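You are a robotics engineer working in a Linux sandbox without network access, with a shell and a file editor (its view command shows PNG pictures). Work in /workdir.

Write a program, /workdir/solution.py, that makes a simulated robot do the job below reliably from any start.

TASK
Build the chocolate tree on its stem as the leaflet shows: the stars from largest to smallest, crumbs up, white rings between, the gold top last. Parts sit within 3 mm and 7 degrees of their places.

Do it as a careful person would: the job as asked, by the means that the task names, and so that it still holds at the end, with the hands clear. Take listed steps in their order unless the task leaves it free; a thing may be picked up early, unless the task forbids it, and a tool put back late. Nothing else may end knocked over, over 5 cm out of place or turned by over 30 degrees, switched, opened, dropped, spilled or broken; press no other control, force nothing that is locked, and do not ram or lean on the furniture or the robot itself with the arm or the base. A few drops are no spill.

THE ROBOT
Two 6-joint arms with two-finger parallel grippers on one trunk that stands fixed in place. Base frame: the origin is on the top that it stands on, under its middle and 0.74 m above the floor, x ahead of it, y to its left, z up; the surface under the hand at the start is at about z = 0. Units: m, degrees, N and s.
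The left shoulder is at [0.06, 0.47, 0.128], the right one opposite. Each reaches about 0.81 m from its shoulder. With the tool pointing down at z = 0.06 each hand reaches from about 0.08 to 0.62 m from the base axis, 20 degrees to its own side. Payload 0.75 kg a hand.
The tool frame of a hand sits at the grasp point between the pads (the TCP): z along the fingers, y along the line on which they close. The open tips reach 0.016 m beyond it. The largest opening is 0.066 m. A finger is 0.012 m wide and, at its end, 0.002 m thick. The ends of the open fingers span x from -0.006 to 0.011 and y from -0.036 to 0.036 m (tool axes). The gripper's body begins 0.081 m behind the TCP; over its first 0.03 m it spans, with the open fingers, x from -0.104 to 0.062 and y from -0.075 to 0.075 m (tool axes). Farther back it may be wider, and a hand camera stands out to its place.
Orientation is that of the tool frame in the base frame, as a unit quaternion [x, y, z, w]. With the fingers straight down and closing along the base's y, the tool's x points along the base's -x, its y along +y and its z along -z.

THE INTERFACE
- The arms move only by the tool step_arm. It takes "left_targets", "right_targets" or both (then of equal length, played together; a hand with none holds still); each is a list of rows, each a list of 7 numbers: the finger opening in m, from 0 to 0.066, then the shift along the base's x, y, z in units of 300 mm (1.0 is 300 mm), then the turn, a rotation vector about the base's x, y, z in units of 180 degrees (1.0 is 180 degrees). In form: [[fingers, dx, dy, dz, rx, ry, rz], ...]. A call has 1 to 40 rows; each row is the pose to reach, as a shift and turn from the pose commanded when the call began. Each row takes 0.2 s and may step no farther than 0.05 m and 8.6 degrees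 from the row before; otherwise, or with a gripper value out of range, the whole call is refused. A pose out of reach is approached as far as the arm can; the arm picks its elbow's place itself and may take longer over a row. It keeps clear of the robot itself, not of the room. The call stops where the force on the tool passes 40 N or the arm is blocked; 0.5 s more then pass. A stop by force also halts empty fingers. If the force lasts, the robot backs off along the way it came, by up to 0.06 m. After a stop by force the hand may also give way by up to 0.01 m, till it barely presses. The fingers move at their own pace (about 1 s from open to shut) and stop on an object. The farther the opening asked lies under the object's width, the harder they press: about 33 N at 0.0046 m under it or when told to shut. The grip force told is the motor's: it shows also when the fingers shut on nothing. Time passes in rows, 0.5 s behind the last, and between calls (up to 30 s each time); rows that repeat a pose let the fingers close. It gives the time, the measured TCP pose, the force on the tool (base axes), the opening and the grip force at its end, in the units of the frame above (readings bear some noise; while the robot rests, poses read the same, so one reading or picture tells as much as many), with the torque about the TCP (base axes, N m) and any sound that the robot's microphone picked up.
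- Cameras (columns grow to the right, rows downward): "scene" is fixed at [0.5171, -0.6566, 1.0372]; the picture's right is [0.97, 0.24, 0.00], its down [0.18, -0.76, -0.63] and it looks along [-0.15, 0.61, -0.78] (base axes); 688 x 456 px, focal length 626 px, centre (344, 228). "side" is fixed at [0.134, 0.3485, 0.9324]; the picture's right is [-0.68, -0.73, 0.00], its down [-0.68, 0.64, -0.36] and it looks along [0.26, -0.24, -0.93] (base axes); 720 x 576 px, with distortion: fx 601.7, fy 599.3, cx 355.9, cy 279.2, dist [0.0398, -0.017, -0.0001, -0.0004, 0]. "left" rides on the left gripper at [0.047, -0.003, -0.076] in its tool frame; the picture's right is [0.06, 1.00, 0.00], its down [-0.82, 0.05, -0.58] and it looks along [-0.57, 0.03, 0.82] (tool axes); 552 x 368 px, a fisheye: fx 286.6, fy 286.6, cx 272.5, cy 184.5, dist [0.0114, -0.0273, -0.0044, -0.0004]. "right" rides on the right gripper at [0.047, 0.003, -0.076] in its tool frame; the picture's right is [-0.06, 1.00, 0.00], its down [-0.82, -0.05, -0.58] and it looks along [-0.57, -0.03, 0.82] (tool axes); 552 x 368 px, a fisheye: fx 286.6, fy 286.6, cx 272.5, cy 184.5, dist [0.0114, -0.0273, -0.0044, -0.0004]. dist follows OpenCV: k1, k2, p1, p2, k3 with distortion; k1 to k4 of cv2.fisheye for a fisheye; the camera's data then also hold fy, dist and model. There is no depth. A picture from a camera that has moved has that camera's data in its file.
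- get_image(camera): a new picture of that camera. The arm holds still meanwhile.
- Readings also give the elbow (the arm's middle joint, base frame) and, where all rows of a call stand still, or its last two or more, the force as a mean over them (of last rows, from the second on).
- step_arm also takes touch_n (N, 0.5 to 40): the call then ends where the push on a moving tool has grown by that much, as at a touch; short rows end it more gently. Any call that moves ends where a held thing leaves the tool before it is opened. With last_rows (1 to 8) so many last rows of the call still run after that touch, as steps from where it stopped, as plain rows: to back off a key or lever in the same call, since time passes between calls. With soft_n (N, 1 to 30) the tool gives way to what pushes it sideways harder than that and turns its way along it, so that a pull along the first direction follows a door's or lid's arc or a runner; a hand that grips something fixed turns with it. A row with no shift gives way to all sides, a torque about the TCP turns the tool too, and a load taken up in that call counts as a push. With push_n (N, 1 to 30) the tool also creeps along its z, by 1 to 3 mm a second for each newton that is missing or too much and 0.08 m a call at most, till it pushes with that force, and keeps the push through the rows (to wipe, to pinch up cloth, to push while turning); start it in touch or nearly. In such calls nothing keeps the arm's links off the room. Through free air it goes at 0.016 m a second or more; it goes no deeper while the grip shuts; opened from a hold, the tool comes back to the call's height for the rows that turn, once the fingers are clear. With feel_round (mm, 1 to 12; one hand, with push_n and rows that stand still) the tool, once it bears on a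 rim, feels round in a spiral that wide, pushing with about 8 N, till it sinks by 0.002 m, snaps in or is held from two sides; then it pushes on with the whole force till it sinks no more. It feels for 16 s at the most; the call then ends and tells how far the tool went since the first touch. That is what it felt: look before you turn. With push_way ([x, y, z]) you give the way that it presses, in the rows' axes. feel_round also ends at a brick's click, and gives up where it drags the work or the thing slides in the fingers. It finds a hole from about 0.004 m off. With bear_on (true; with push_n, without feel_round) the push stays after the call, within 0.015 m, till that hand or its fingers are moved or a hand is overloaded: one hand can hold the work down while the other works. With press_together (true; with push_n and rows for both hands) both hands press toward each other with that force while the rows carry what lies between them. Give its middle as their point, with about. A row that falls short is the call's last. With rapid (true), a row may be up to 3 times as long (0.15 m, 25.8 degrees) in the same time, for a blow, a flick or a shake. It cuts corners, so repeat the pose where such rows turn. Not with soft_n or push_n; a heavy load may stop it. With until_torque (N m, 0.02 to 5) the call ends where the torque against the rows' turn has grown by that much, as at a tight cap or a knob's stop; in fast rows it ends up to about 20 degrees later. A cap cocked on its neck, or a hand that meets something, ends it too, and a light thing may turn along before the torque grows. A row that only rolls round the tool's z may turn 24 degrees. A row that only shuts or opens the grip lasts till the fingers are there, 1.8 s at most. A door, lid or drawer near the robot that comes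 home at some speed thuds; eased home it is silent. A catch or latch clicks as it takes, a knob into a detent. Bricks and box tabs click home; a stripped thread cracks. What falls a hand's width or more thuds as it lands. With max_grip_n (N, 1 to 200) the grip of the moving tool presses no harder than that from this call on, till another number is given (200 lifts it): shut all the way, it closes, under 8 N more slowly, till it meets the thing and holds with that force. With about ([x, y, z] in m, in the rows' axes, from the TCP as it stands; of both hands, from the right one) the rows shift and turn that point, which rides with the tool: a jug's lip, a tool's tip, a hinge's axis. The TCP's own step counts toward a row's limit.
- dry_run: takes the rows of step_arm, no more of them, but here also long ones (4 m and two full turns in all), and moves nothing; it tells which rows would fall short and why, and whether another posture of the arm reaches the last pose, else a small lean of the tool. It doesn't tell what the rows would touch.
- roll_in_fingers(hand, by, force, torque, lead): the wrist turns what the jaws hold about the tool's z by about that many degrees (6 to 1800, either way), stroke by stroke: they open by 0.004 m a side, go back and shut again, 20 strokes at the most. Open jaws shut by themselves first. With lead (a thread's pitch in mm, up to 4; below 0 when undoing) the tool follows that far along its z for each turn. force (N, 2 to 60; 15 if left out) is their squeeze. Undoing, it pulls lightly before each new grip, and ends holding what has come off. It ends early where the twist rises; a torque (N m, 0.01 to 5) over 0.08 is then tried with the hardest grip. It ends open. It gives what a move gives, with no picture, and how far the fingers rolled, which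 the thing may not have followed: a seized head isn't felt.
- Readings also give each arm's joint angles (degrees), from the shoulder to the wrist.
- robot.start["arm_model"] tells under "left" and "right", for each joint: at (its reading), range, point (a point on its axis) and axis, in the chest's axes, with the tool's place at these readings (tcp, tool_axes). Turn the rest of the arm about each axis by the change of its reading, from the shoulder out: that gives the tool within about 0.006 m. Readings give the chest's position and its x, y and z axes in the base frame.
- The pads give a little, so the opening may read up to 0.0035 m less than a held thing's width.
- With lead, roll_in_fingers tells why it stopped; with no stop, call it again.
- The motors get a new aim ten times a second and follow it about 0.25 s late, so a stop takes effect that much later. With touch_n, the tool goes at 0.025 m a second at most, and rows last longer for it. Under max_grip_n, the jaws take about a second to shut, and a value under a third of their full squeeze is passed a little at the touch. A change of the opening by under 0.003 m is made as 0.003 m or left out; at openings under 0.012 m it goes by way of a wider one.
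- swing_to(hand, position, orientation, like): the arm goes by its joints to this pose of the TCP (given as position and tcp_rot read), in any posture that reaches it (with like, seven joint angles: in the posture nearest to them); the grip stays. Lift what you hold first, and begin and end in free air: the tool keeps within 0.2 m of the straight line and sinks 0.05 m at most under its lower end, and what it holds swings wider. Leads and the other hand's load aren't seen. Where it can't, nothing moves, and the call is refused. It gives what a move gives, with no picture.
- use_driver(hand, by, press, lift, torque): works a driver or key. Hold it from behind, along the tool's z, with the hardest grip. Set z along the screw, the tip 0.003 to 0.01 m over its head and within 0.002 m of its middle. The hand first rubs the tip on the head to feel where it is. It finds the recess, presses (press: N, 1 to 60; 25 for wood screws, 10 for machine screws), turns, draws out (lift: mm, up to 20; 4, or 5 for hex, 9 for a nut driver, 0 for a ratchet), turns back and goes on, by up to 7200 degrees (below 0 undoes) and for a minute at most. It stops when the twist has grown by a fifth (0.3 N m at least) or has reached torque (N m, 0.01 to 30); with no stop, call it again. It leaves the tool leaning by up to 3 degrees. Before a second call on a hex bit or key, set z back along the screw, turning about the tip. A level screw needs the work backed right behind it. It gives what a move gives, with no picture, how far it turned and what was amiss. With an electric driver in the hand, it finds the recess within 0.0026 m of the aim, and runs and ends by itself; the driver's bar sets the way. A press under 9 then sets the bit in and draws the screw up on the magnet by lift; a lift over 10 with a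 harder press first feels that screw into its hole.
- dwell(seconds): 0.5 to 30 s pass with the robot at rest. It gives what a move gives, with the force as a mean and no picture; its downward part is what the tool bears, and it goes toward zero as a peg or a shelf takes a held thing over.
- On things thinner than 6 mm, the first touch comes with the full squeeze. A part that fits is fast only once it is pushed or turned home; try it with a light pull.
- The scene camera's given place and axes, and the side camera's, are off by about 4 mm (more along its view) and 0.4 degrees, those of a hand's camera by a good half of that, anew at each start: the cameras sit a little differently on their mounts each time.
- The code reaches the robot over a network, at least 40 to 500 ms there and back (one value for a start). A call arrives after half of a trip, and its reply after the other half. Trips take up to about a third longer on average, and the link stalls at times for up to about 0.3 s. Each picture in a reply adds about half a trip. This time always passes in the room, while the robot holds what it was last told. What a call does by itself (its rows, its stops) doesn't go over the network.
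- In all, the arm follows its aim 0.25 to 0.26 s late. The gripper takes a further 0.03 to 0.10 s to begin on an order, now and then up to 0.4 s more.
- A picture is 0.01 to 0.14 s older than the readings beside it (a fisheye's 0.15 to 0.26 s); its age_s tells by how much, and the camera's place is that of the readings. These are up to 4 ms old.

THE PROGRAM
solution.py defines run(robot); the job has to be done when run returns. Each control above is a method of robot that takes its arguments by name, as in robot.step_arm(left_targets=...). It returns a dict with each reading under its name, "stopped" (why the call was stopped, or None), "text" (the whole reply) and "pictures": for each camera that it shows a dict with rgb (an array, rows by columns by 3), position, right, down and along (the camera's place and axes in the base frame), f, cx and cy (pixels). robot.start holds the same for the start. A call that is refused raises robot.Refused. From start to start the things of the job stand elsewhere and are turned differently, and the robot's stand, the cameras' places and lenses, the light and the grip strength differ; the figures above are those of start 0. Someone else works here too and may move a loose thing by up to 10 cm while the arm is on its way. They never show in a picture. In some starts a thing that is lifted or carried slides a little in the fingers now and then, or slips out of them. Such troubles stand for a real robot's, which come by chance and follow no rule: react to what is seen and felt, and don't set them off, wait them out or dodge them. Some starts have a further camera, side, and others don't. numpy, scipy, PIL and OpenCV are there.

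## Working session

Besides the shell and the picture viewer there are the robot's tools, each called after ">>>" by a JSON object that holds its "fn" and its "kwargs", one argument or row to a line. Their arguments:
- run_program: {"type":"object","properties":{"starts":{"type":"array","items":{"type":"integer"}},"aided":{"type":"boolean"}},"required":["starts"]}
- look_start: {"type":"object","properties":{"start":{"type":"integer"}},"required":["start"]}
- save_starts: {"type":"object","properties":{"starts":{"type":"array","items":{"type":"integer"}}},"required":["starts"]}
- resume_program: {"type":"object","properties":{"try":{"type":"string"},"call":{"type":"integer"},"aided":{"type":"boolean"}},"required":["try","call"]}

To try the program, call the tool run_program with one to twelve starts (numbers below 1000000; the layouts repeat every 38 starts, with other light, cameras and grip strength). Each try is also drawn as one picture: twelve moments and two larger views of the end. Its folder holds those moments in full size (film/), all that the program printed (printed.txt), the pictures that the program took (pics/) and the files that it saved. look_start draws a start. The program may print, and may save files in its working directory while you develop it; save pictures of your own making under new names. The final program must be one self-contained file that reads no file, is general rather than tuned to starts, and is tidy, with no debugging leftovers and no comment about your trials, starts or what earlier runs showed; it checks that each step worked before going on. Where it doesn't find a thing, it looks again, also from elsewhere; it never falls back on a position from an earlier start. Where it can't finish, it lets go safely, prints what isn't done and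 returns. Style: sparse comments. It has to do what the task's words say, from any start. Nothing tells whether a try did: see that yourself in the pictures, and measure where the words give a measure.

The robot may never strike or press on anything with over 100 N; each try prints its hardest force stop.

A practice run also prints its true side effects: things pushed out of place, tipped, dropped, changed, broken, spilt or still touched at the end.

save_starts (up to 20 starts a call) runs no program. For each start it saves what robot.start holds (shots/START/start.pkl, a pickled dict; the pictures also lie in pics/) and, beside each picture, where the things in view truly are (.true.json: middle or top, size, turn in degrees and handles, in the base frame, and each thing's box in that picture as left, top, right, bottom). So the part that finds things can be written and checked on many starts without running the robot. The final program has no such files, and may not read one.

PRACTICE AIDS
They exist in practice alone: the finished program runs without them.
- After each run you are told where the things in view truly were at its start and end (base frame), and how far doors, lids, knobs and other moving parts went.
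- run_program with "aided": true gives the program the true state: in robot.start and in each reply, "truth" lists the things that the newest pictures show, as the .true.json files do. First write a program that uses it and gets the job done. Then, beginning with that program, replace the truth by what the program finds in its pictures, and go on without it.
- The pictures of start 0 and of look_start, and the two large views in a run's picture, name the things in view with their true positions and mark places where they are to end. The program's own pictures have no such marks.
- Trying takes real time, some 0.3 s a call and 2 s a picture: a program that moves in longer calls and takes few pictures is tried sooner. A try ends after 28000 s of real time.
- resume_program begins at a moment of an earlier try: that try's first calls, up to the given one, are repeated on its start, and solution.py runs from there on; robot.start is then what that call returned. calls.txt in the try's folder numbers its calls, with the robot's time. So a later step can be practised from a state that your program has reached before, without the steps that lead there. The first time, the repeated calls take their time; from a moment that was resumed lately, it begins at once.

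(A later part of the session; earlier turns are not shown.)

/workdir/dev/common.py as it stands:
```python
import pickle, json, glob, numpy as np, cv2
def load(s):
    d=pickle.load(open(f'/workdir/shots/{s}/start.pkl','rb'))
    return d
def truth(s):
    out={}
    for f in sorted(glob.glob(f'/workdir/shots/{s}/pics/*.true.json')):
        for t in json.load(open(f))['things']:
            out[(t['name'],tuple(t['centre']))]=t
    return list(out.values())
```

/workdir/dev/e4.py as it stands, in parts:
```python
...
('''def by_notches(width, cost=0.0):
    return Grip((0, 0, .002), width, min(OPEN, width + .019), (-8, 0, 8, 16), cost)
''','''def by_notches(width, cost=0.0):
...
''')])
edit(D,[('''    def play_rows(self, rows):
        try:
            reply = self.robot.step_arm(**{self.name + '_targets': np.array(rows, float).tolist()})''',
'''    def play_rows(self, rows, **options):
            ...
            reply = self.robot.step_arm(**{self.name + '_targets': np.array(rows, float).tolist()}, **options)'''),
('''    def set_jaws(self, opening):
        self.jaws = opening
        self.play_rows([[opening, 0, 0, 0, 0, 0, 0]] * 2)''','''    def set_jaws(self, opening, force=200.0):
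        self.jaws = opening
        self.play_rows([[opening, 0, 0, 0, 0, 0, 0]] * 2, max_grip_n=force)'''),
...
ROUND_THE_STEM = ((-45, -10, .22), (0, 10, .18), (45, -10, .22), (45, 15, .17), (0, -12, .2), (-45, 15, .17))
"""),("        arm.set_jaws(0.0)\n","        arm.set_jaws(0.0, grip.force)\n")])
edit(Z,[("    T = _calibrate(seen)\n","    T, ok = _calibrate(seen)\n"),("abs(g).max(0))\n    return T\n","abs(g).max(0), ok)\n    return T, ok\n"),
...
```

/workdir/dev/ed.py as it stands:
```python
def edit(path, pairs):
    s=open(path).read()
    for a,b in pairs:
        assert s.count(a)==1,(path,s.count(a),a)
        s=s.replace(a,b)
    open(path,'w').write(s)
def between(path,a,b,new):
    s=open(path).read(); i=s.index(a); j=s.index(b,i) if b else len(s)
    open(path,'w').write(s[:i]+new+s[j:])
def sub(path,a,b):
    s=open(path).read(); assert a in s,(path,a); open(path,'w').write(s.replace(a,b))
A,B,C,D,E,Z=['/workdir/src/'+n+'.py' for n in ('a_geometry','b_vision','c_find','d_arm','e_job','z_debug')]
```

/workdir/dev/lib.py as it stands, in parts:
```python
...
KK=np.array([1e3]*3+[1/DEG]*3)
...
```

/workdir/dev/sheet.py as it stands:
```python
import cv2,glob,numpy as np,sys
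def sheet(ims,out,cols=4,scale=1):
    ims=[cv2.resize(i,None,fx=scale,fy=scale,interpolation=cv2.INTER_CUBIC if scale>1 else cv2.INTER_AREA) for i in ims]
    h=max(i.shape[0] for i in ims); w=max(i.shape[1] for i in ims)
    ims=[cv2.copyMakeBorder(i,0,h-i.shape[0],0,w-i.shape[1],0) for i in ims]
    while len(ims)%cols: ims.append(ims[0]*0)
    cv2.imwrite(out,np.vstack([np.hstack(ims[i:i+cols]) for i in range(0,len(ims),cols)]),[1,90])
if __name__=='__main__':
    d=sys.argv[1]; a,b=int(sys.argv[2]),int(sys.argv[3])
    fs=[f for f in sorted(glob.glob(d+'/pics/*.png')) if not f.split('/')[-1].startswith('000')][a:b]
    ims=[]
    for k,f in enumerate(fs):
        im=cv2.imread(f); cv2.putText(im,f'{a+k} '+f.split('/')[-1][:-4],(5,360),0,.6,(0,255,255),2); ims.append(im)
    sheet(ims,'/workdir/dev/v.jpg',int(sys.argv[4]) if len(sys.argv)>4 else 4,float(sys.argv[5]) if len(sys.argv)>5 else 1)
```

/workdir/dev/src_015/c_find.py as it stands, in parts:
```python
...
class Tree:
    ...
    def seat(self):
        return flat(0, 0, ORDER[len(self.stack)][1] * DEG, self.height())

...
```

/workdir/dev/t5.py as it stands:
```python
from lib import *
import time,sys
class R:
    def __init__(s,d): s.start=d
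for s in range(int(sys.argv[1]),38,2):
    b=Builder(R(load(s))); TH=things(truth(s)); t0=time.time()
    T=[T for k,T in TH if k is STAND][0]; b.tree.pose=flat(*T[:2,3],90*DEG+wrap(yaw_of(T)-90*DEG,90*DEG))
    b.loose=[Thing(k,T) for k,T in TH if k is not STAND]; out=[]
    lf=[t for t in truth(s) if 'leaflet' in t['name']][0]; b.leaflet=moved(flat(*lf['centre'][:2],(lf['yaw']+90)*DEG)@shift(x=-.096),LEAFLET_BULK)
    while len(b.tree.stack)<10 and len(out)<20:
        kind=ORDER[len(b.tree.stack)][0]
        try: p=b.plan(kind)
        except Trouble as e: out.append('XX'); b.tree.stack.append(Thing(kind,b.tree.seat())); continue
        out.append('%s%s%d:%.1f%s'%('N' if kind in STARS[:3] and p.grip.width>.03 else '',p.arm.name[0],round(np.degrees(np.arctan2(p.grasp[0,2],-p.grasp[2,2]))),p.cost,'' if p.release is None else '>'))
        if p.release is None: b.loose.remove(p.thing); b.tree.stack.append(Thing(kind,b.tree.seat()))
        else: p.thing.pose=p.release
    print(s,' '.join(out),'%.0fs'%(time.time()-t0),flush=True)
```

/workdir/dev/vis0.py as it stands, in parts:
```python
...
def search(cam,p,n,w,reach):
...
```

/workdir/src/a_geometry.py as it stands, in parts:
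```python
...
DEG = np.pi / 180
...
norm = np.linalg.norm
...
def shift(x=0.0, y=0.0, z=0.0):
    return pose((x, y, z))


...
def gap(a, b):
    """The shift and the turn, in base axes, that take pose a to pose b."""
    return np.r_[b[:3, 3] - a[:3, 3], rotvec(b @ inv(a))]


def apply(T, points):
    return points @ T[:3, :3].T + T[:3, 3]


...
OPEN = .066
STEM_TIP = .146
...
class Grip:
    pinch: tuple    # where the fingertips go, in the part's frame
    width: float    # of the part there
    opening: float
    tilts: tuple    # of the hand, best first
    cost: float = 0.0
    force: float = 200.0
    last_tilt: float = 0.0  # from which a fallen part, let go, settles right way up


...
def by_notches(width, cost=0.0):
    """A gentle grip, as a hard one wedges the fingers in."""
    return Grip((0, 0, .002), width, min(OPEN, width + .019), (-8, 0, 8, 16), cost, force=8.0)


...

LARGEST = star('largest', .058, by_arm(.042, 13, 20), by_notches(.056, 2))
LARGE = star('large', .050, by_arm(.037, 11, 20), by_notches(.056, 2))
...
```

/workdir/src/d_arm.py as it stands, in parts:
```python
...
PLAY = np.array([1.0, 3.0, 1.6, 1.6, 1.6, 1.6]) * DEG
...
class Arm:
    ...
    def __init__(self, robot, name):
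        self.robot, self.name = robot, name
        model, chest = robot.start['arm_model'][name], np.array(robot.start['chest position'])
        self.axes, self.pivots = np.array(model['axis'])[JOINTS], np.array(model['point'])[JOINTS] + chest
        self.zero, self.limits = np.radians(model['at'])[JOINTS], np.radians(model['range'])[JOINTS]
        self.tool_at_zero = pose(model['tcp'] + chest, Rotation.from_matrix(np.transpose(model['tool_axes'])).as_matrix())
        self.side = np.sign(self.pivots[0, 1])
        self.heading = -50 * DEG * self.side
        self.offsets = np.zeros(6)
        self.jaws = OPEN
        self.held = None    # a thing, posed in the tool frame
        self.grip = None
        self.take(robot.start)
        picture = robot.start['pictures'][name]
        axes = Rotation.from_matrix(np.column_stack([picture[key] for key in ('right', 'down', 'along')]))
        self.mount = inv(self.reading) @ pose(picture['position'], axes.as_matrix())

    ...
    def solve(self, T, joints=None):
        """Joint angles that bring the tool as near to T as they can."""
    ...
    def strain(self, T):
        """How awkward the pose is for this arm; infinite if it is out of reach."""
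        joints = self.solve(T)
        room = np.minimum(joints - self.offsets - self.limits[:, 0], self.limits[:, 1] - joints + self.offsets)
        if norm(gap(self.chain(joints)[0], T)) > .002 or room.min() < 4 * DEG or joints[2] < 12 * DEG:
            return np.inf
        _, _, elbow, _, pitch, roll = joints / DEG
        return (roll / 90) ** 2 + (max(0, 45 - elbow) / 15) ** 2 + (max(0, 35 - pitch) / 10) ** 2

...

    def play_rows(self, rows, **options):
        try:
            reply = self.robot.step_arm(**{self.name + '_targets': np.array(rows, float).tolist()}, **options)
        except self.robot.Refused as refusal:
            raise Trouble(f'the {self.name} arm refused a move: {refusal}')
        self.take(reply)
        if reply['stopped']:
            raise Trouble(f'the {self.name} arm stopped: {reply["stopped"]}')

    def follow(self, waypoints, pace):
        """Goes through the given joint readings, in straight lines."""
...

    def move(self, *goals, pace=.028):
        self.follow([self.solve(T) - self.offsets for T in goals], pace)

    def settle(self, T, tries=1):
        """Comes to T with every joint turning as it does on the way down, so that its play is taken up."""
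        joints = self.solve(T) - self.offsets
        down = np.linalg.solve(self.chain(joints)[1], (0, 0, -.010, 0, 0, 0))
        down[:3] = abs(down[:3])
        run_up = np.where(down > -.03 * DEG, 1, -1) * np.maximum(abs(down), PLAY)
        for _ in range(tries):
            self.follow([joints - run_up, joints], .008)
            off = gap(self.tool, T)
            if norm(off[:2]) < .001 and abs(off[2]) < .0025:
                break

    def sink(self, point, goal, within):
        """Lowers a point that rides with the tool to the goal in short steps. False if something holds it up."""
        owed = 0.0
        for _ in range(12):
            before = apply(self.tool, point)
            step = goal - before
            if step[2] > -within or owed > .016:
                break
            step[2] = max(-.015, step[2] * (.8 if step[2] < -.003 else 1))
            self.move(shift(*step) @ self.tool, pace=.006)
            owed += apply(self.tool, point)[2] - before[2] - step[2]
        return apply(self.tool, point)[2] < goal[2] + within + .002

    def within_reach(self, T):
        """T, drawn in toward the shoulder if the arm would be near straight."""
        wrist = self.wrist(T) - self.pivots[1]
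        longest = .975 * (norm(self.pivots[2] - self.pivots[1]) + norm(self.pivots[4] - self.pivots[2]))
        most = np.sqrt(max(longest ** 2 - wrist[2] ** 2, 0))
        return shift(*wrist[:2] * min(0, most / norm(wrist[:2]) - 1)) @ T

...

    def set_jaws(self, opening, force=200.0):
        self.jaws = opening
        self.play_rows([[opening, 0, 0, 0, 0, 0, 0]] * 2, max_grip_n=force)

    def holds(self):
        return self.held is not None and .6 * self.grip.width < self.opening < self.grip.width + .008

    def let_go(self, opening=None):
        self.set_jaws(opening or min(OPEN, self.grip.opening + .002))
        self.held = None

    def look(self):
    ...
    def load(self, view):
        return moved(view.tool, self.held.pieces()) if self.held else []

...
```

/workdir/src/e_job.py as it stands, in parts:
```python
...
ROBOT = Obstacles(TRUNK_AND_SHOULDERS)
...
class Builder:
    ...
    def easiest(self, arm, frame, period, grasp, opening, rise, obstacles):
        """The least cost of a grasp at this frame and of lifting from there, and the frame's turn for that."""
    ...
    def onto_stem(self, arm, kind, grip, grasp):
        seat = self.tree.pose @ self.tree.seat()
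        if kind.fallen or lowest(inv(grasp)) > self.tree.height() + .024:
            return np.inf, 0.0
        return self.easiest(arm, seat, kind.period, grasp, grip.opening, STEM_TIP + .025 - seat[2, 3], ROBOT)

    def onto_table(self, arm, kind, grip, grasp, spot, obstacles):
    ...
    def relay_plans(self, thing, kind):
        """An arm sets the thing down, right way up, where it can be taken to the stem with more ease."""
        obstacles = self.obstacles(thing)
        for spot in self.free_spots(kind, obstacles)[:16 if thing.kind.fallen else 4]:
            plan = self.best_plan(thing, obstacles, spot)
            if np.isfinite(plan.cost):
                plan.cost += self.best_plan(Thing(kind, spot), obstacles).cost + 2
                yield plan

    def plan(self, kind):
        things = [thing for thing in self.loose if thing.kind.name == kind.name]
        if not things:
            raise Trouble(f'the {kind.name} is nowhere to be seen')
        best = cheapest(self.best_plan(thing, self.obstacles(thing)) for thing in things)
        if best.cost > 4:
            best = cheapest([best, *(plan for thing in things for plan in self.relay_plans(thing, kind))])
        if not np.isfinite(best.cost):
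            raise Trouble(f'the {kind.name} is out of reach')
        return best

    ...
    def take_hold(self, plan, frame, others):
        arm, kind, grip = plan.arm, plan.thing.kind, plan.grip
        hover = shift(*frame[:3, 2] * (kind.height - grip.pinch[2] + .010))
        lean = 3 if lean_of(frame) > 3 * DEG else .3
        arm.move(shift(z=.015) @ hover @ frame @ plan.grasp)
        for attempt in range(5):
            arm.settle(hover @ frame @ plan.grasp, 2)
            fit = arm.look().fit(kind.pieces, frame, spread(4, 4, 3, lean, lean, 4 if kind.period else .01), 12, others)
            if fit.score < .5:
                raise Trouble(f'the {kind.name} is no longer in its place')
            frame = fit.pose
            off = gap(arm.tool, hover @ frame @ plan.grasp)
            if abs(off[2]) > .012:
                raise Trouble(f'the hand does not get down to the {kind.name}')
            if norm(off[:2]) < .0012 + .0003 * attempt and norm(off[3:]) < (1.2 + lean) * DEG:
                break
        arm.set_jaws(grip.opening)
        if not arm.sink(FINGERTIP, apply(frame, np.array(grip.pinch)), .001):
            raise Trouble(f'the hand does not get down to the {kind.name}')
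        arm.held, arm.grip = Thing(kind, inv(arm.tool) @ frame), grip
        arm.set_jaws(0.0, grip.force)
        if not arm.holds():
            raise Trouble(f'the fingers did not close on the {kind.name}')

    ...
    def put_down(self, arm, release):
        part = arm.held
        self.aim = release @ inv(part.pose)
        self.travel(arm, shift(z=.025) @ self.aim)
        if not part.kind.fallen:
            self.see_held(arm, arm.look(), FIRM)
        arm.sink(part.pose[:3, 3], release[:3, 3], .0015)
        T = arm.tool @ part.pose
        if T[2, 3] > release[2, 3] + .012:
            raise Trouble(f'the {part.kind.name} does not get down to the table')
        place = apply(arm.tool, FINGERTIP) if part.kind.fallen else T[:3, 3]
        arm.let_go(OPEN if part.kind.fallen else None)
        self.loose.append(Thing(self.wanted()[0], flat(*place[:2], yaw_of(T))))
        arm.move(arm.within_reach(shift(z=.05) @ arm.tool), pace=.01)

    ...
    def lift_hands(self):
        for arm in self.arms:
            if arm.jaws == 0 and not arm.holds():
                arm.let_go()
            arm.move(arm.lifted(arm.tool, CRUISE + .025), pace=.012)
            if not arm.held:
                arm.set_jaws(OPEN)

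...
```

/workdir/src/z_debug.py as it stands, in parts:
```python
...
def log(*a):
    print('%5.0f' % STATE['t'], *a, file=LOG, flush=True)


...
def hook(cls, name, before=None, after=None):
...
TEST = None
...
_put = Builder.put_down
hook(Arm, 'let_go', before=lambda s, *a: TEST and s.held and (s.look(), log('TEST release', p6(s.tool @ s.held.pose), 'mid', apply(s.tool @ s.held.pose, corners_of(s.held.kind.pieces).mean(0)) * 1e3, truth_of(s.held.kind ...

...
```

```bash
cd /workdir && n=$(grep -n "STOPPED" runs/015_start28/log.txt | head -1 | cut -d: -f1); sed -n "$((n-22)),$((n+6))p" runs/015_start28/log.txt | cut -c1-200; grep -h "sink" runs/01[345]_*/log.txt | awk '{print $3,$4}' | sort | uniq -c
```

```text
  818    #106 see_tree c2 n334 s0.97 [-0.1 -0.   0.3 -0.1 -0.1 -0. ]
  818    #106 see_held c1 n70 s0.99 [ 0.1 -0.1  0.1 -0.1 -0.   0. ]
  818   part in tree [  -0.3   -0.2   98.6    0.2   -0.5 -150.1] F [ 5.8 -8.1  6.7]
  820    grip 0.066 0.0659 0.0 [-0.1  0.1  0.1 -0.   0.  -0. ]
  822 TRUTH small chocolate star [332.  92. 104.] -177.0 0
  828    #107 see_stack c2 n283 s0.96 [ 1.1 -1.9 -2.1  0.4  0.4 -0.2]
  828    #107 measure c1 n48 s1.00 [ 0.1  0.   0.5 -0.  -0.2  0.1]
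  828    #107 measure c3 n0 s0.00 [ 0.  0.  0.  0.  0. -0.]
  828  STACK True [('white ring', np.float64(0.0)), ('small star', np.float64(30.1))]
  828  INSPECT True 7 [ 0.   0.  98.4  0.   0.  30.1] tree [336.6  92.2  -1.2  -0.1   0.1  93.8]
  828 PLAN call 407 white ring right 0.028 tilt 0 cost 2.6 [402.1 -30.3] [190.   0.   0.   0.   0.  70.] 
  859    settle [ 0.  -0.4 -1.2 -0.   0.3 -0. ]
  859    #109 take_hold c3 n93 s0.95 [-0.6 -0.4  2.2 -0.  -0.  -0. ]
  860    grip 0.042 0.0417 0.2 [-0.3  0.3 -0.2  0.   0.2  0.2]
  864    sink True 3 [-0.4  0.4 -0.6] F [1.  2.3 3.7]
  865    grip 0.0 0.0265 32.8 [-0.   0.1 -0.3  0.1  0.1  0. ]
  867    #110 see_held c3 n74 s1.00 [-0.5  0.   0.1  0.3 -0.2 -0.1]
  867  held off nominal [-0.4 -0.   0.8 -0.4 -0.4 -0.4]
  873 TRUTH white chocolate ring [190.   1.  66.] 158.0 2
  875 TRUTH white chocolate ring [188.   3.  28.] 157.0 0
  875    #111 see_held c3 n74 s1.00 [-0.  -0.   0.1  0.  -0.   0. ]
  888    sink True 10 [0.6 2.7 1.5] F [ 2.2 10.6 18.3]
  889 STOPPED call 437 stopped in row 1 (right hand): the force on the tool passed its limit at 40 N (the readings are from after the stop); the commanded pose is now the measured one
  889 TROUBLE call 437 the right arm stopped: stopped in row 1 (right hand): the force on the tool passed its limit at 40 N (the readings are from after the stop); the commanded pose is now the measur
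  891    grip 0.066 0.0659 0.1 [ 0.  0.  0.  0. -0.  0.]
  900 TRUTH white chocolate ring [187.   2.   6.] 158.0 0
  947 map [('gold top', [415.0, -202.0, 4.0, 122.0]), ('smallest star', [394.0, 436.0, -1.0, 34.0])]
  958 TROUBLE call 468 the white ring slipped out of the fingers
  961    grip 0.066 0.0659 0.1 [ 0.  0.  0. -0. -0. -0.]
      1 False 4
      2 True 0
    261 True 1
      3 True 10
      1 True 12
    389 True 2
    366 True 3
     60 True 4
     11 True 5
      7 True 6
      2 True 7
      5 True 8
      5 True 9
```

```bash
cd /workdir/dev && cat > t17.py <<'E'
import sys,re,pickle,glob,numpy as np
rows=[]
for d in sorted(sum((glob.glob(f'/workdir/runs/{p}_start*') for p in sys.argv[1:]),[])):
    try: views,_=pickle.load(open(d+'/log.pkl','rb'))
    except Exception: continue
    V={v['n']:v for v in views}
    for line in open(d+'/log.txt'):
        m=re.search(r'#(\d+) (take_hold|see_stack)',line)
        if m: n=int(m[1]); rows.append((round(np.degrees(V[n]['joints'][2])),m[2],d[-11:],round(np.degrees(V[n-1]['joints'][2]))))
print(sorted(rows)[:30])
E
python3 t17.py 013 014 015
```

```text
[(16, 'take_hold', '013_start21', 18), (39, 'take_hold', '013_start26', 35), (41, 'take_hold', '013_start26', 39), (41, 'take_hold', '014_start28', 42), (41, 'take_hold', '014_start29', 31), (42, 'take_hold', '014_start28', 31), (42, 'take_hold', '014_start28', 41), (42, 'take_hold', '014_start29', 43), (42, 'take_hold', '015_start28', 31), (43, 'take_hold', '014_start20', 35), (43, 'take_hold', '014_start29', 41), (46, 'take_hold', '014_start28', 39), (46, 'take_hold', '015_start14', 37), (46, 'take_hold', '015_start28', 39), (46, 'take_hold', '015_start28', 46), (47, 'take_hold', '013_start24', 38), (47, 'take_hold', '014_start28', 48), (48, 'take_hold', '013_start24',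 47), (48, 'take_hold', '013_start25', 43), (48, 'take_hold', '014_start20', 43), (48, 'take_hold', '014_start20', 48), (48, 'take_hold', '014_start27', 38), (48, 'take_hold', '014_start27', 48), (48, 'take_hold', '014_start28', 46), (48, 'take_hold', '015_start20', 40), (49, 'take_hold', '013_start25', 41), (49, 'take_hold', '014_start33', 41), (49, 'take_hold', '014_start34', 40), (49, 'take_hold', '015_start19', 40), (49, 'take_hold', '015_start20', 50)]
```

```bash
cd /workdir && grep -nE "PLAN|TROUBLE|STOPPED|TRUTH.*ring|settle" runs/013_start21/log.txt | cut -c1-160 | sed -n 1,45p
```

```text
8:  156 PLAN call 63 gold top right 0.009 tilt -10 cost 3.2 [ 490.5 -199.4] [160.6 199.5   9.5  54.1  25.9 115.6] FALLEN
9:  202    settle [ 0.   0.4  0.5  0.2 -0.1  0.2]
23:  333    settle [-1.  -0.   1.1  0.4 -0.2  0.4]
25:  336    settle [ 1.  -0.2 -1.7 -0.1  0.1 -0.3]
40:  377 TROUBLE call 145 the gold top is no longer in its place
45:  436 PLAN call 174 small star right 0.058 tilt -32 cost 4.0 [ 310.2 -214. ] [104.2 186.3  43.8  82.3  75.9 132.7] FALLEN
46:  474    settle [ 0.3 -0.2 -0.3  0.1 -0.1 -0.2]
48:  477    settle [-0.3 -0.   0.5 -0.1  0.1  0.1]
64:  610    settle [ 0.8  0.4 -2.3  0.3 -0.4  0. ]
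82:  655 PLAN call 252 smallest star left 0.046 tilt -32 cost 5.3 [420.4 400.5] [116.2 244.2  46.5  62.8 -92.7  34.1] FALLEN
83:  686    settle [-0.1 -0.7 -0.9  0.3 -0.1 -0.2]
100:  818    settle [-0.1 -0.1 -0.9 -0.   0.   0.1]
117:  865 PLAN call 330 medium star left 0.016 tilt -32 cost 5.1 [214.2 427.5] [ 467.8  -17.2   44.1   18.4 -118.6    8.8] FALLEN
118:  890    settle [-0.5  0.3 -1.2  0.1 -0.1  0.1]
134: 1128    settle [-13.1  41.9  58.8 -16.3  14.2  63.2]
136: 1128 TROUBLE call 423 the hand does not get down to the medium star
```

```bash
cd /workdir/dev && cat show2.py; G=1 SC=1.3 python3 show2.py 015_36:88 015_36:89 015_36:90 015_36:104
```

```text
# show2.py RUN:n RUN:n ... ; env COLS, SC, RAW
from lib import *
import sys,os
ims=[]; cache={}
for a in sys.argv[1:]:
    r,n=a.split(':'); n=int(n); r=r.replace('_','_start')
    if r not in cache: cache[r]=runlog(r)
    views,fits=cache[r]; v=views[n]; view=getview(v); view.rgb=np.clip(view.rgb,0,9)**float(os.environ.get('G',1))
    best={}
    for m,w,p,o,s in fits:
        if m==n and s>best.get((w,p[0][0]),(-1,))[0]: best[(w,p[0][0])]=(s,p,o)
    ims.append(overlay(view,[] if os.environ.get('RAW') else [(p,o) for s,p,o in best.values()],float(os.environ.get('SC',1.3)),text=a+' '+' '.join('%.2f'%b[0] for b in best.values())))
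sheet(ims,'v.jpg',int(os.environ.get('COLS',2)))
```

View /workdir/dev/v.jpg

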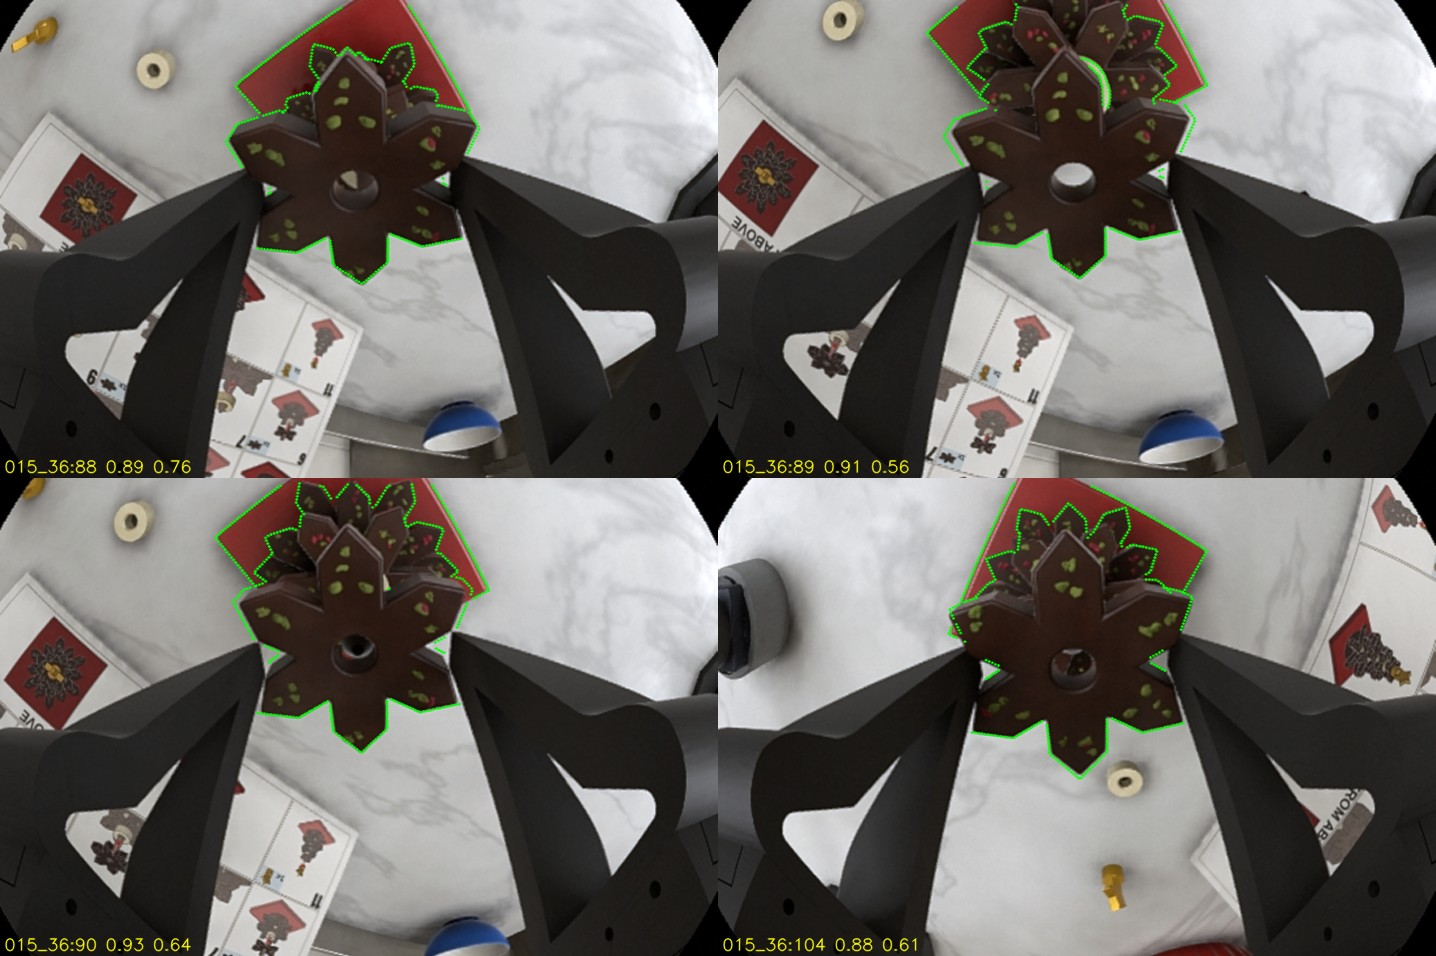

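```bash
cd /workdir/dev && cat > t18.py <<'E'
from lib import *
import sys,collections
for p in sys.argv[1:]:
    st=collections.defaultdict(list)
    for d in sorted(glob.glob(f'/workdir/runs/{p}_start*')):
        try: views,_=pickle.load(open(d+'/log.pkl','rb'))
        except Exception: continue
        cur=[]
        for v in views+[dict(held=None)]:
            if v['held']: cur.append(v)
            elif cur:
                if len(cur)>3:
                    H=[c['held'][1] for c in cur[1:]]; g=np.array([gap(a,b)*KK for a,b in zip(H,H[1:])])
                    tot=gap(H[0],H[-1])*KK
                    st[cur[0]['held'][0]].append((d[-2:],norm(tot[:3]),norm(tot[3:])))
                cur=[]
    for k,l in st.items():
        print(p,k,len(l),'median %.1f mm %.1f deg'%tuple(np.median([x[1:] for x in l],axis=0)),[(a,round(b,1),round(c,1)) for a,b,c in l if b>2 or c>3])
E
python3 t18.py 014 015 | sed 's/np.float64//g'
```

```text
014 largest star 22 median 0.2 mm 0.1 deg [('27', (4.2), (3.4))]
014 white ring 44 median 0.3 mm 0.1 deg [('27', (3.5), (0.1)), ('27', (2.6), (1.4))]
014 large star 11 median 0.5 mm 0.3 deg []
014 medium star 12 median 0.9 mm 2.3 deg [('20', (0.9), (3.5)), ('27', (2.7), (3.7)), ('28', (2.9), (11.9)), ('29', (0.9), (4.1)), ('31', (1.7), (8.5)), ('33', (0.9), (4.9))]
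014 small star 11 median 0.5 mm 0.3 deg []
014 smallest star 11 median 0.4 mm 0.2 deg []
014 gold top 11 median 0.2 mm 0.3 deg [('21', (3.6), (1.3)), ('29', (6.4), (1.8)), ('32', (4.0), (2.3))]
015 largest star 10 median 0.7 mm 0.4 deg []
015 white ring 50 median 0.2 mm 0.1 deg [('36', (2.2), (0.3)), ('36', (1.6), (7.9))]
015 large star 10 median 0.5 mm 0.3 deg []
015 medium star 10 median 0.6 mm 1.4 deg [('13', (3.1), (3.7)), ('20', (0.9), (5.5)), ('31', (1.1), (5.9))]
015 small star 10 median 0.5 mm 0.4 deg [('12', (2.0), (6.3)), ('13', (2.0), (3.6)), ('36', (6.6), (19.2)), ('36', (0.6), (4.6))]
015 smallest star 8 median 0.3 mm 0.1 deg []
015 gold top 8 median 0.1 mm 0.4 deg [('36', (3.7), (0.8))]
```

```bash
cd /workdir/dev && cat rel.py yaws.py; python3 rel.py 014 | head -40; python3 rel.py 015 | head -30; python3 yaws.py $(cd ../runs; ls -d 014_* 015_*) | cut -c1-160
```

```text
import sys,re,glob,numpy as np
for r in sys.argv[1:]:
  for f in sorted(glob.glob(f'/workdir/runs/{r}*/log.txt')):
    out=[];plan=None;prev=''
    for l in open(f):
        if ' PLAN ' in l: m=re.search(r'call \d+ (\w+) (\w+) (\w+) ([\d.]+) tilt (-?\d+)',l); plan=(m[1] if m[2]=='star' else m[2])+m[3][0].upper()+('n' if m[2]=='star' and float(m[4])>.03 else '')+m[5]
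        if ' grip ' in l and 'part in tree' in prev:
            v=np.array(re.search(r'\[(.*)\]',l)[1].split(),float); out.append('%s:%.1f'%(plan,np.hypot(*v[:2])))
        if 'TRUTH' not in l: prev=l
    print(f.split('/')[-2],' '.join(out))
from lib import *
import sys
for r in sys.argv[1:]:
    print('==',r); views,fits=runlog(r); last={}; stem=None
    for n,v in views.items():
        tr=v['truth'] or []
        for t in tr:
            if 'stem' in t['name']:
                c=np.array(t['centre'][:2])*1e3
                if stem is None or norm(c-stem[0])>1.5 or abs(t['yaw']-stem[1])>1.5 or t['tilt']>0:
                    print(f"  #{n} c{v['call']} {v['arm']} held {v['held'] and v['held'][0]} z{v['tool'][2,3]*1e3:.0f} STEM",c,t['yaw'],t['tilt']); stem=(c,t['yaw'])
        for t in tr:
            k=kind_of(t['name'])
            if k in STARS+(TOP,) and stem and norm(np.array(t['centre'][:2])*1e3-stem[0])<5 and not (v['held'] and v['held'][0]==k.name):
                e=wrap(t['yaw']-stem[1]-dict(ORDER)[k],k.period/DEG)
                if abs(e-last.get(k,0))>1.5: print(f"  #{n} c{v['call']} {v['arm']} held {v['held'] and v['held'][0]} z{v['tool'][2,3]*1e3:.0f}",k.name,'%.0f'%e,t['tilt']); last[k]=e
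014_start19 
014_start20 largestL13:0.4 ringL-6:0.1 largeL11:0.0 ringL-6:0.1 mediumLn-8:0.7 ringL8:0.1 smallLn-8:0.1 ringL-6:0.1 smallestLn-8:0.1 topL-8:0.0
014_start21 largestL13:1.1 ringL-6:0.9 largeL11:0.7 ringL-6:0.1 mediumLn-8:0.5 ringL-6:0.9 smallLn-8:3.4 ringL-6:0.1 smallestLn-8:0.9 topL-8:0.1
014_start27 largestL13:0.1 ringL-6:0.1 largeL11:0.1 ringL-6:0.0 mediumL4:0.1 ringL16:0.3 smallLn-8:0.2 ringL-6:0.6 smallestLn-8:0.1 topL16:0.4
014_start28 largestL13:0.0 ringL-6:0.0 largeL11:0.3 ringL0:0.1 mediumLn-8:4.7 mediumL4:0.0 ringL0:0.1 smallLn-8:0.2 ringL-6:0.5 smallestLn-8:0.0 topL-8:0.3
014_start29 largestL13:0.5 ringL-6:0.4 largeL11:1.9 ringL-6:0.4 mediumLn-8:4.3 ringL-6:1.4 smallLn16:0.4 ringL16:1.4 smallestLn-8:1.6 topL-8:0.2
014_start30 largestL13:0.5 ringL-6:0.3 largeR11:0.5 ringL-6:0.1 mediumL4:0.1 ringR-6:0.6 smallRn-8:0.4 ringL-6:0.2 smallestLn-8:0.0 topR8:2.2
014_start31 largestR13:1.3 ringL-6:1.3 largeR11:0.6 ringL-6:0.9 mediumLn-8:1.0 ringR8:0.7 smallRn8:0.4 ringR8:3.8 smallestLn-8:0.6 topR16:1.9
014_start32 largestL13:1.4 ringL-6:0.5 largeR11:0.2 ringL-6:1.1 mediumL4:0.4 ringR0:1.1 smallRn0:0.8 ringR-6:0.1 smallestLn-8:1.3 topR0:0.3
014_start33 largestL13:0.7 ringL-6:0.0 largeL11:0.3 ringL-6:0.1 mediumLn-8:0.9 ringL-6:0.1 smallRn16:0.1 ringR16:2.1 smallestLn-8:0.1 topR16:2.6
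014_start34 largestL13:0.6 ringL-6:1.3 largeR11:0.6 ringL-6:0.3 mediumL4:0.2 ringR0:0.7 smallRn-8:0.5 ringL8:0.4 smallestLn-8:0.0 topR8:0.3
014_start35 largestL13:0.4 ringR-6:0.1 largeR11:0.3 ringL-6:0.1 mediumL4:0.3 ringR-6:0.4 smallRn-8:0.1 ringR0:0.3 smallestLn-8:0.6 topR-8:0.4
015_start12 largestL13:0.1 ringR-6:1.1 largeR11:0.1 ringR-6:0.5 mediumLn-8:0.3 ringL-6:0.6 smallRn-8:0.4 ringL0:3.8 smallestLn-8:0.6 topR-8:0.4
015_start13 largestL13:0.2 ringR-6:1.0 largeR11:0.6 ringR-6:1.6 mediumL4:1.2 ringL-6:0.7 smallRn-8:0.4 ringL-6:1.6 smallestLn-8:0.1 topR-8:0.1
015_start14 largestL13:0.3 ringL-6:0.1 largeR11:3.0 ringR0:0.0 mediumL4:0.3 ringR-6:0.1 smallRn0:0.3 ringL0:0.3 smallestLn-8:0.1 topR0:1.0
015_start19 largestL13:0.3 ringR-6:0.2 largeR11:0.3 ringL-6:1.1 mediumL4:0.3 ringL-6:0.6 smallRn-8:0.4 ringR-6:5.4 smallestLn-8:0.4 topR-8:0.3
015_start20 largestL13:0.3 ringL-6:0.1 largeL11:0.0 ringL-6:0.1 mediumLn-8:0.1 ringL8:0.1 smallLn8:0.1 ringL-6:0.0 smallestLn-8:0.1 topL-8:0.0
015_start28 largestL13:0.1 ringL-6:0.1 largeL11:0.2 ringL-6:0.2 mediumLn-8:0.4 ringL-6:0.2 smallLn-8:0.1
015_start29 largestL13:1.1 ringL-6:0.6 largeL11:1.5 ringL-6:0.6
015_start31 largestR13:1.1 ringL-6:1.1 largeR11:0.6 ringL-6:0.9 ringR8:0.4 smallRn8:0.2 ringR16:1.4 smallestLn-8:0.3 topR16:0.2
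015_start33 largestL13:0.8 ringL-6:0.1 largeL11:0.2 ringL-6:0.1 mediumLn-8:0.1 ringL-6:0.1 smallRn16:0.6 ringR16:0.6 smallestLn-8:0.1 topR16:0.4
015_start36 largestL13:1.1 ringL-6:0.5 largeL11:2.5 ringL-6:0.2 mediumL4:0.6 ringR8:1.4 smallRn-8:1.8 ringR8:1.5 smallestLn-8:0.5 topL-8:0.1
== 014_start19
  #1 c5 right held None z299 STEM [209.   0.] -84.0 0
  #12 c40 left held None z194 STEM [151.  10.] -86.0 0
== 014_start20
  #1 c5 right held None z300 STEM [273. 132.] -94.0 0
  #37 c133 left held white ring z109 STEM [274. 130.] -94.0 0
  #65 c241 left held white ring z137 STEM [276. 128.] -94.0 0
  #65 c241 left held white ring z137 largest star -2 0
  #65 c241 left held white ring z137 large star -2 0
  #75 c279 left held medium star z130 STEM [277. 126.] -94.0 0
  #85 c319 left held white ring z137 STEM [278. 124.] -95.0 0
  #85 c319 left held white ring z137 medium star 2 0
  #94 c359 left held small star z141 medium star 4 0
  #95 c363 left held small star z118 STEM [280. 122.] -95.0 0
== 014_start21
  #1 c5 right held None z299 STEM [330.  90.] -88.0 0
== 014_start27
  #1 c5 right held None z299 STEM [327.  84.] 77.0 0
  #124 c489 left held None z226 gold top 2 0
== 014_start28
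  #1 c5 right held None z299 STEM [332.  92.] -87.0 0
  #45 c164 left held white ring z136 STEM [333.  90.] -87.0 0
  #56 c203 left held large star z136 STEM [335.  89.] -87.0 0
  #68 c246 left held white ring z111 STEM [336.  87.] -87.0 0
  #79 c289 left held None z226 STEM [336.  84.] -87.0 0
== 014_start29
  #1 c5 right held None z300 STEM [280. 120.] -93.0 0
  #80 c294 left held None z222 medium star -4 0
== 014_start30
  #1 c5 right held None z299 STEM [226.  40.] -87.0 0
== 014_start31
  #1 c5 right held None z298 STEM [293.  41.] -82.0 0
  #38 c136 left held white ring z135 STEM [293.  40.] -82.0 1
  #61 c223 left held white ring z113 STEM [295.  38.] -82.0 0
  #72 c267 left held medium star z128 STEM [295.  36.] -82.0 0
  #72 c267 left held medium star z128 large star 2 0
  #74 c281 left held None z226 medium star 4 0
  #78 c303 left held None z228 medium star -3 0
  #106 c419 right held white ring z131 STEM [296.  39.] -82.0 0
  #123 c488 right held None z229 gold top 2 0
== 014_start32
  #1 c5 right held None z300 STEM [234.  20.] -90.0 0
  #121 c465 right held None z226 gold top 2 0
== 014_start33
  #1 c5 right held None z300 STEM [221.  82.] -101.0 0
  #69 c251 left held None z223 medium star -5 0
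  #73 c274 right held None z230 medium star 0 0
== 014_start34
  #1 c5 right held None z300 STEM [259.  24.] -91.0 0
== 014_start35
  #1 c5 right held None z299 STEM [127. -23.] -93.0 0
  #64 c241 left held medium star z98 STEM [127. -25.] -93.0 0
== 015_start12
  #1 c5 right held None z300 STEM [142.   5.] 96.0 0
  #95 c359 right held None z224 small star 4 0
== 015_start13
  #1 c5 right held None z298 STEM [173.  -4.] -89.0 0
  #37 c135 right held white ring z109 STEM [174.  -2.] -89.0 0
  #111 c424 left held None z225 smallest star 6 0
  #114 c444 right held None z226 smallest star 0 0
== 015_start14
  #1 c5 right held None z298 STEM [242.   7.] -85.0 0
  #48 c179 right held large star z73 STEM [242.   5.] -85.0 0
  #107 c416 left held None z224 smallest star -2 0
== 015_start19
  #1 c5 right held None z300 STEM [209.   0.] -84.0 0
  #98 c366 right held None z227 small star -3 0
== 015_start20
  #1 c5 right held None z301 STEM [273. 132.] -94.0 0
  #38 c134 left held white ring z109 STEM [274. 130.] -94.0 0
  #59 c212 left held white ring z137 STEM [275. 128.] -94.0 0
  #82 c299 left held white ring z110 STEM [277. 126.] -94.0 0
== 015_start28
  #1 c5 right held None z299 STEM [332.  92.] -87.0 0
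  #73 c266 left held None z224 medium star -3 0
== 015_start29
  #1 c5 right held None z300 STEM [280. 120.] -93.0 0
  #29 c104 left held None z224 largest star -2 0
== 015_start31
  #1 c5 right held None z298 STEM [293.  41.] -82.0 0
  #29 c100 right held None z229 largest star 2 0
  #51 c188 right held None z229 large star 2 0
  #70 c262 left held medium star z131 STEM [294.  39.] -82.0 0
  #95 c365 right held white ring z109 STEM [295.  41.] -82.0 0
  #134 c516 right held None z227 gold top 3 0
== 015_start33
  #1 c5 right held None z299 STEM [221.  82.] -101.0 0
  #70 c254 left held None z223 medium star -3 0
== 015_start36
  #1 c5 right held None z300 STEM [286.  38.] -107.0 0
  #32 c113 left held None z227 largest star -2 0
  #82 c304 right held white ring z109 STEM [287.  41.] -107.0 0
  #93 c369 left held None z299 medium star 6 0
```

```bash
cd /workdir/dev && cat > e1.py <<'E'
from ed import *
edit(A,[("""    force: float = 200.0
""",""),
('''    """A gentle grip, as a hard one wedges the fingers in."""
    return Grip((0, 0, .002), width, min(OPEN, width + .019), (-8, 0, 8, 16), cost, force=8.0)''',
'''    return Grip((0, 0, .002), width, min(OPEN, width + .019), (-8, 0, 8, 16), cost)''')])
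sub(A,'by_notches(.056, 2)','by_notches(.056, 8)')
edit(D,[("""room.min() < 4 * DEG or joints[2] < 12 * DEG:""","""room.min() < 4 * DEG or joints[2] < 28 * DEG:"""),
("(roll / 90) ** 2 + (max(0, 45 - elbow) / 15) ** 2","(roll / 90) ** 2 + (max(0, 55 - elbow) / 12) ** 2"),
("""    def move(self, *goals, pace=.028):
        self.follow([self.solve(T) - self.offsets for T in goals], pace)
""","""    def joints_for(self, T):
        return self.solve(self.within_reach(T)) - self.offsets

    def move(self, *goals, pace=.028):
        self.follow([self.joints_for(T) for T in goals], pace)
"""),
("""        joints = self.solve(T) - self.offsets
        down""","""        joints = self.joints_for(T)
        down"""),
("np.maximum(abs(down), PLAY)","np.clip(abs(down), PLAY, 6 * DEG)"),
("""            if step[2] > -within or owed > .016:
                break""","""            if step[2] > -within or owed > (.005 if step[2] > -.003 else .014):
                break"""),
("""        return apply(self.tool, point)[2] < goal[2] + within + .002
""","""        arrived = apply(self.tool, point)[2] < goal[2] + within + .002
        if owed > .012:
            self.move(shift(z=owed - .006) @ self.tool, pace=.006)
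        return arrived
"""),
("""    def set_jaws(self, opening, force=200.0):
        self.jaws = opening
        self.play_rows([[opening, 0, 0, 0, 0, 0, 0]] * 2, max_grip_n=force)
""","""    def set_jaws(self, opening):
        self.jaws = opening
        self.play_rows([[opening, 0, 0, 0, 0, 0, 0]] * 2)
"""),
("""        self.set_jaws(opening or min(OPEN, self.grip.opening + .002))
        self.held = None
""","""        self.held = None
        self.set_jaws(opening or min(OPEN, self.grip.opening + .002))
"""),
("def play_rows(self, rows, **options):","def play_rows(self, rows):"),
("np.array(rows, float).tolist()}, **options)","np.array(rows, float).tolist()})"),
])
edit(E,[("arm.set_jaws(0.0, grip.force)","arm.set_jaws(0.0)"),
("""            if not arm.held:
                arm.set_jaws(OPEN)""","""            if not arm.holds():
                arm.let_go(OPEN)"""),
("if best.cost > 4:","if best.cost > 2.5:"),
("obstacles).cost + 2\n","obstacles).cost + 2.5\n"),
("""        return self.easiest(arm, seat, kind.period, grasp, grip.opening, STEM_TIP + .025 - seat[2, 3], ROBOT)
""","""        cost, angle = self.easiest(arm, seat, kind.period, grasp, grip.opening, STEM_TIP + .025 - seat[2, 3], ROBOT)
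        return cost if cost < 8 else np.inf, angle
"""),
("arm.move(arm.within_reach(shift(z=.05) @ arm.tool), pace=.01)","arm.move(shift(z=.05) @ arm.tool, pace=.01)"),
])
edit(Z,[("hook(Arm, 'let_go', before=lambda s, *a: TEST","hook(Arm, 'let_go', before=lambda s, *a: TEST")])
E
python3 e1.py && (python3 t5.py 0 > /tmp/a0 & python3 t5.py 1 > /tmp/a1; wait; cat /tmp/a0 /tmp/a1 | sort -n)
```

```text
0 l13:0.3 l-6:0.0 l11:0.0 l0:0.5 l4:0.1 r0:3.2> l-6:0.0 r-8:3.5> l-8:0.5 l26:4.4 l-8:0.1 r-8:2.7> l-8:0.2 52s
1 l13:0.2 l-6:0.0 l11:0.1 l-6:0.9 l4:1.7 l8:2.9 r-8:2.6> l-8:0.1 l26:4.1 l-8:0.3 r16:4.5> l-8:0.3 35s
2 r13:0.2 r-6:0.2 r11:0.1 l-6:0.3 l4:1.0 l-6:0.4 r-8:0.2 r-6:0.9 l0:0.5 r0:1.4 6s
3 r13:0.3 r-6:0.3 r11:0.3 l0:1.3 l4:0.6 r0:1.5 r-8:0.3 l-6:1.9 l0:1.3 r0:0.7 8s
4 r13:0.1 r-6:0.0 r11:0.1 r-6:0.0 l12:0.9 r0:0.9 r-8:0.1 l-6:3.1> r-6:0.3 l16:3.8 r-8:0.2 16s
5 l13:0.5 l0:0.9 l11:0.0 r-6:3.4> l0:0.9 l12:3.7 l16:3.9 r-8:3.5> l0:0.9 r26:4.4 l0:1.0 r-8:4.6> l0:2.0 71s
6 l13:0.4 l-6:0.0 l11:0.0 l-6:0.0 l4:2.2 l0:0.8 r-8:3.5> l0:0.8 r-6:2.8> l-6:0.2 l-8:0.0 r8:4.6> l0:0.6 16s
7 r13:0.1 r-6:0.1 r11:0.1 r-6:0.6 l12:1.4 l-6:2.7> r-6:0.1 r-8:0.5 l-6:2.7> r-6:0.1 l-8:3.3> r0:0.8 r-8:1.3 35s
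8 l13:0.3 l0:0.5 l11:0.1 l0:0.5 l4:0.3 r16:3.1 r-8:3.6> l0:0.8 r16:3.3 l0:1.8 r16:4.2 34s
9 l13:0.3 r0:0.9 r11:0.1 r0:0.9 l4:0.2 l-6:1.9 r0:0.8 l8:4.5 l-8:1.8 r0:2.1 14s
10 l13:0.5 l-6:0.0 l11:0.2 l-6:0.1 l4:0.8 l0:1.6 r-8:2.8> l-8:0.1 r-6:3.2> l-6:0.0 l-8:0.4 l0:2.0 16s
11 r13:0.3 r-6:0.2 r11:0.2 r-6:0.2 l4:2.2 l0:0.5 r-8:0.4 l0:0.5 l0:0.7 r0:0.5 6s
12 l13:0.2 r-6:0.2 r11:0.2 l-6:0.7 l20:3.8 r-6:0.8 r-8:0.3 l0:2.0 l-8:0.7 r0:0.7 10s
13 l13:0.2 r-6:0.1 r11:0.1 r-6:0.1 l4:0.2 l-6:0.4 r-8:0.3 l0:0.5 l-8:0.5 r0:0.9 6s
14 l13:0.3 l0:0.5 r11:0.0 r0:1.0 l4:1.0 r0:1.0 r0:1.2 r-6:2.6 l0:0.8 r0:2.7 12s
15 l13:0.4 l-6:0.0 l11:0.0 l0:1.6 l4:0.2 r-6:3.4> l-6:0.2 r-8:4.1> l0:0.8 r16:3.7 l-8:0.2 r-8:3.2> l-8:0.6 31s
16 l13:0.5 l-6:0.3 r11:0.1 l0:0.5 l4:0.4 r16:3.0 r16:3.7 r-6:3.1> l-6:0.4 l-8:0.6 r-8:3.6> l0:0.6 32s
17 l13:0.3 r8:2.1 r11:0.1 r8:2.5 l4:0.4 l8:3.0 r8:2.1 l8:2.9 l-8:3.3 r8:4.2 23s
18 l13:0.4 l-6:0.0 l11:0.5 l-6:0.6 l4:0.8 r-6:2.5> l-6:0.0 r-8:3.0> l-8:0.5 l8:3.6 l-8:0.6 r-8:2.7> l-8:0.1 35s
19 l13:0.3 r0:0.5 r11:0.3 l0:0.5 l4:0.0 l0:0.5 r0:0.5 r0:1.0 l0:0.5 r0:1.3 7s
20 l13:0.4 l-6:0.1 l11:0.2 l-6:0.4 l4:2.6 l8:2.6 l8:2.3 r8:3.5> l-6:0.0 l-8:0.1 r-8:2.7> l-8:0.1 30s
21 l13:0.4 l-6:0.1 l11:0.0 r-6:2.5> l-6:0.0 l12:3.0 r-6:2.5> l-6:0.0 r-8:3.0> l-8:0.5 l-6:2.6 l-8:0.1 r-8:3.0> l-8:0.2 53s
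22 l13:0.4 l-6:0.0 r11:0.1 l-6:0.0 l12:3.1 r8:2.1 r8:2.1 r8:2.4 l-8:0.1 r8:3.2 9s
23 l13:0.5 l-6:0.0 l11:0.2 l-6:0.0 l4:1.4 r16:3.0 r16:3.4 r-6:3.4> l-6:0.4 l-8:0.2 r-8:3.8> l0:0.6 31s
24 l13:0.3 l-6:0.0 l11:0.1 l-6:0.0 l4:2.2 l0:2.0 r-8:2.6> l-8:0.0 r-6:2.9> l-6:0.0 l-8:0.1 r8:3.7> l-8:0.0 19s
25 l13:0.2 r-6:0.2 r11:0.1 r-6:0.2 l4:1.6 l-6:0.3 r-8:0.4 l-6:0.4 l-8:0.4 r0:0.6 4s
26 r13:0.2 r-6:0.0 r11:0.0 r-6:0.3 l12:1.6 l-6:2.7> r-6:0.2 r-8:0.0 l0:3.3> r-6:0.2 l-8:3.7> r0:0.9 r-8:0.3 34s
27 l13:0.4 l-6:0.0 l11:0.7 l-6:0.7 l4:0.2 r-6:2.5> l-6:0.0 r-8:3.4> l-8:0.3 r-6:2.6> l-6:0.0 l-8:0.0 r-8:2.8> l-8:0.3 35s
28 l13:0.5 l-6:0.0 l11:0.2 l-6:1.2 l20:6.6 l8:3.0 r-8:3.0> l-8:0.5 r8:3.5> l-6:0.0 l-8:0.1 r-8:3.4> l-8:0.2 30s
29 l13:1.2 l-6:0.0 l11:0.0 l-6:0.1 l4:2.8 l0:0.5 r-8:3.0> l-8:0.1 r-6:2.8> l-6:0.2 l-8:0.3 r-8:2.7> l-8:0.1 17s
30 l13:0.4 l-6:0.0 r11:0.4 l-6:0.2 l4:1.4 l-6:1.4 r8:2.3 r8:2.2 l-8:0.3 r8:4.4 9s
31 r13:0.2 l-6:0.5 r11:0.1 l0:0.6 l20:3.7 r16:3.1 r16:3.5 r16:3.1 l0:0.6 r-8:3.2> l0:0.6 31s
32 l13:0.3 l-6:0.2 r11:0.0 l-6:0.2 l4:2.0 r-6:1.8 r-8:1.6 r-6:1.8 l-8:0.4 r8:3.3 8s
33 l13:0.5 l-6:0.0 l11:0.0 l-6:0.2 l4:2.1 l0:0.5 r0:4.3> l0:0.8 r-6:3.2> l0:0.5 l-8:0.1 r-8:3.3> l-8:0.6 20s
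34 l13:0.4 l-6:0.4 r11:0.2 l-6:0.4 l4:2.0 r8:2.1 r8:2.1 r8:2.3 l0:0.6 r8:2.9 8s
35 l13:0.2 r-6:0.2 r11:0.3 r-6:0.5 l4:1.8 l0:0.6 r-8:0.8 r0:1.1 l0:0.5 r-8:0.6 8s
36 l13:0.1 l-6:0.4 l11:0.0 l-6:0.4 l4:1.0 r16:3.1 r16:3.7 r-6:3.6> l0:0.6 l-8:0.5 r-8:4.1> l0:0.8 28s
37 l13:0.2 l-6:0.1 r11:0.0 l-6:0.1 l4:0.1 r8:2.5 r8:2.5 r8:2.6 l-8:0.3 r-8:3.2> l0:0.6 17s
```

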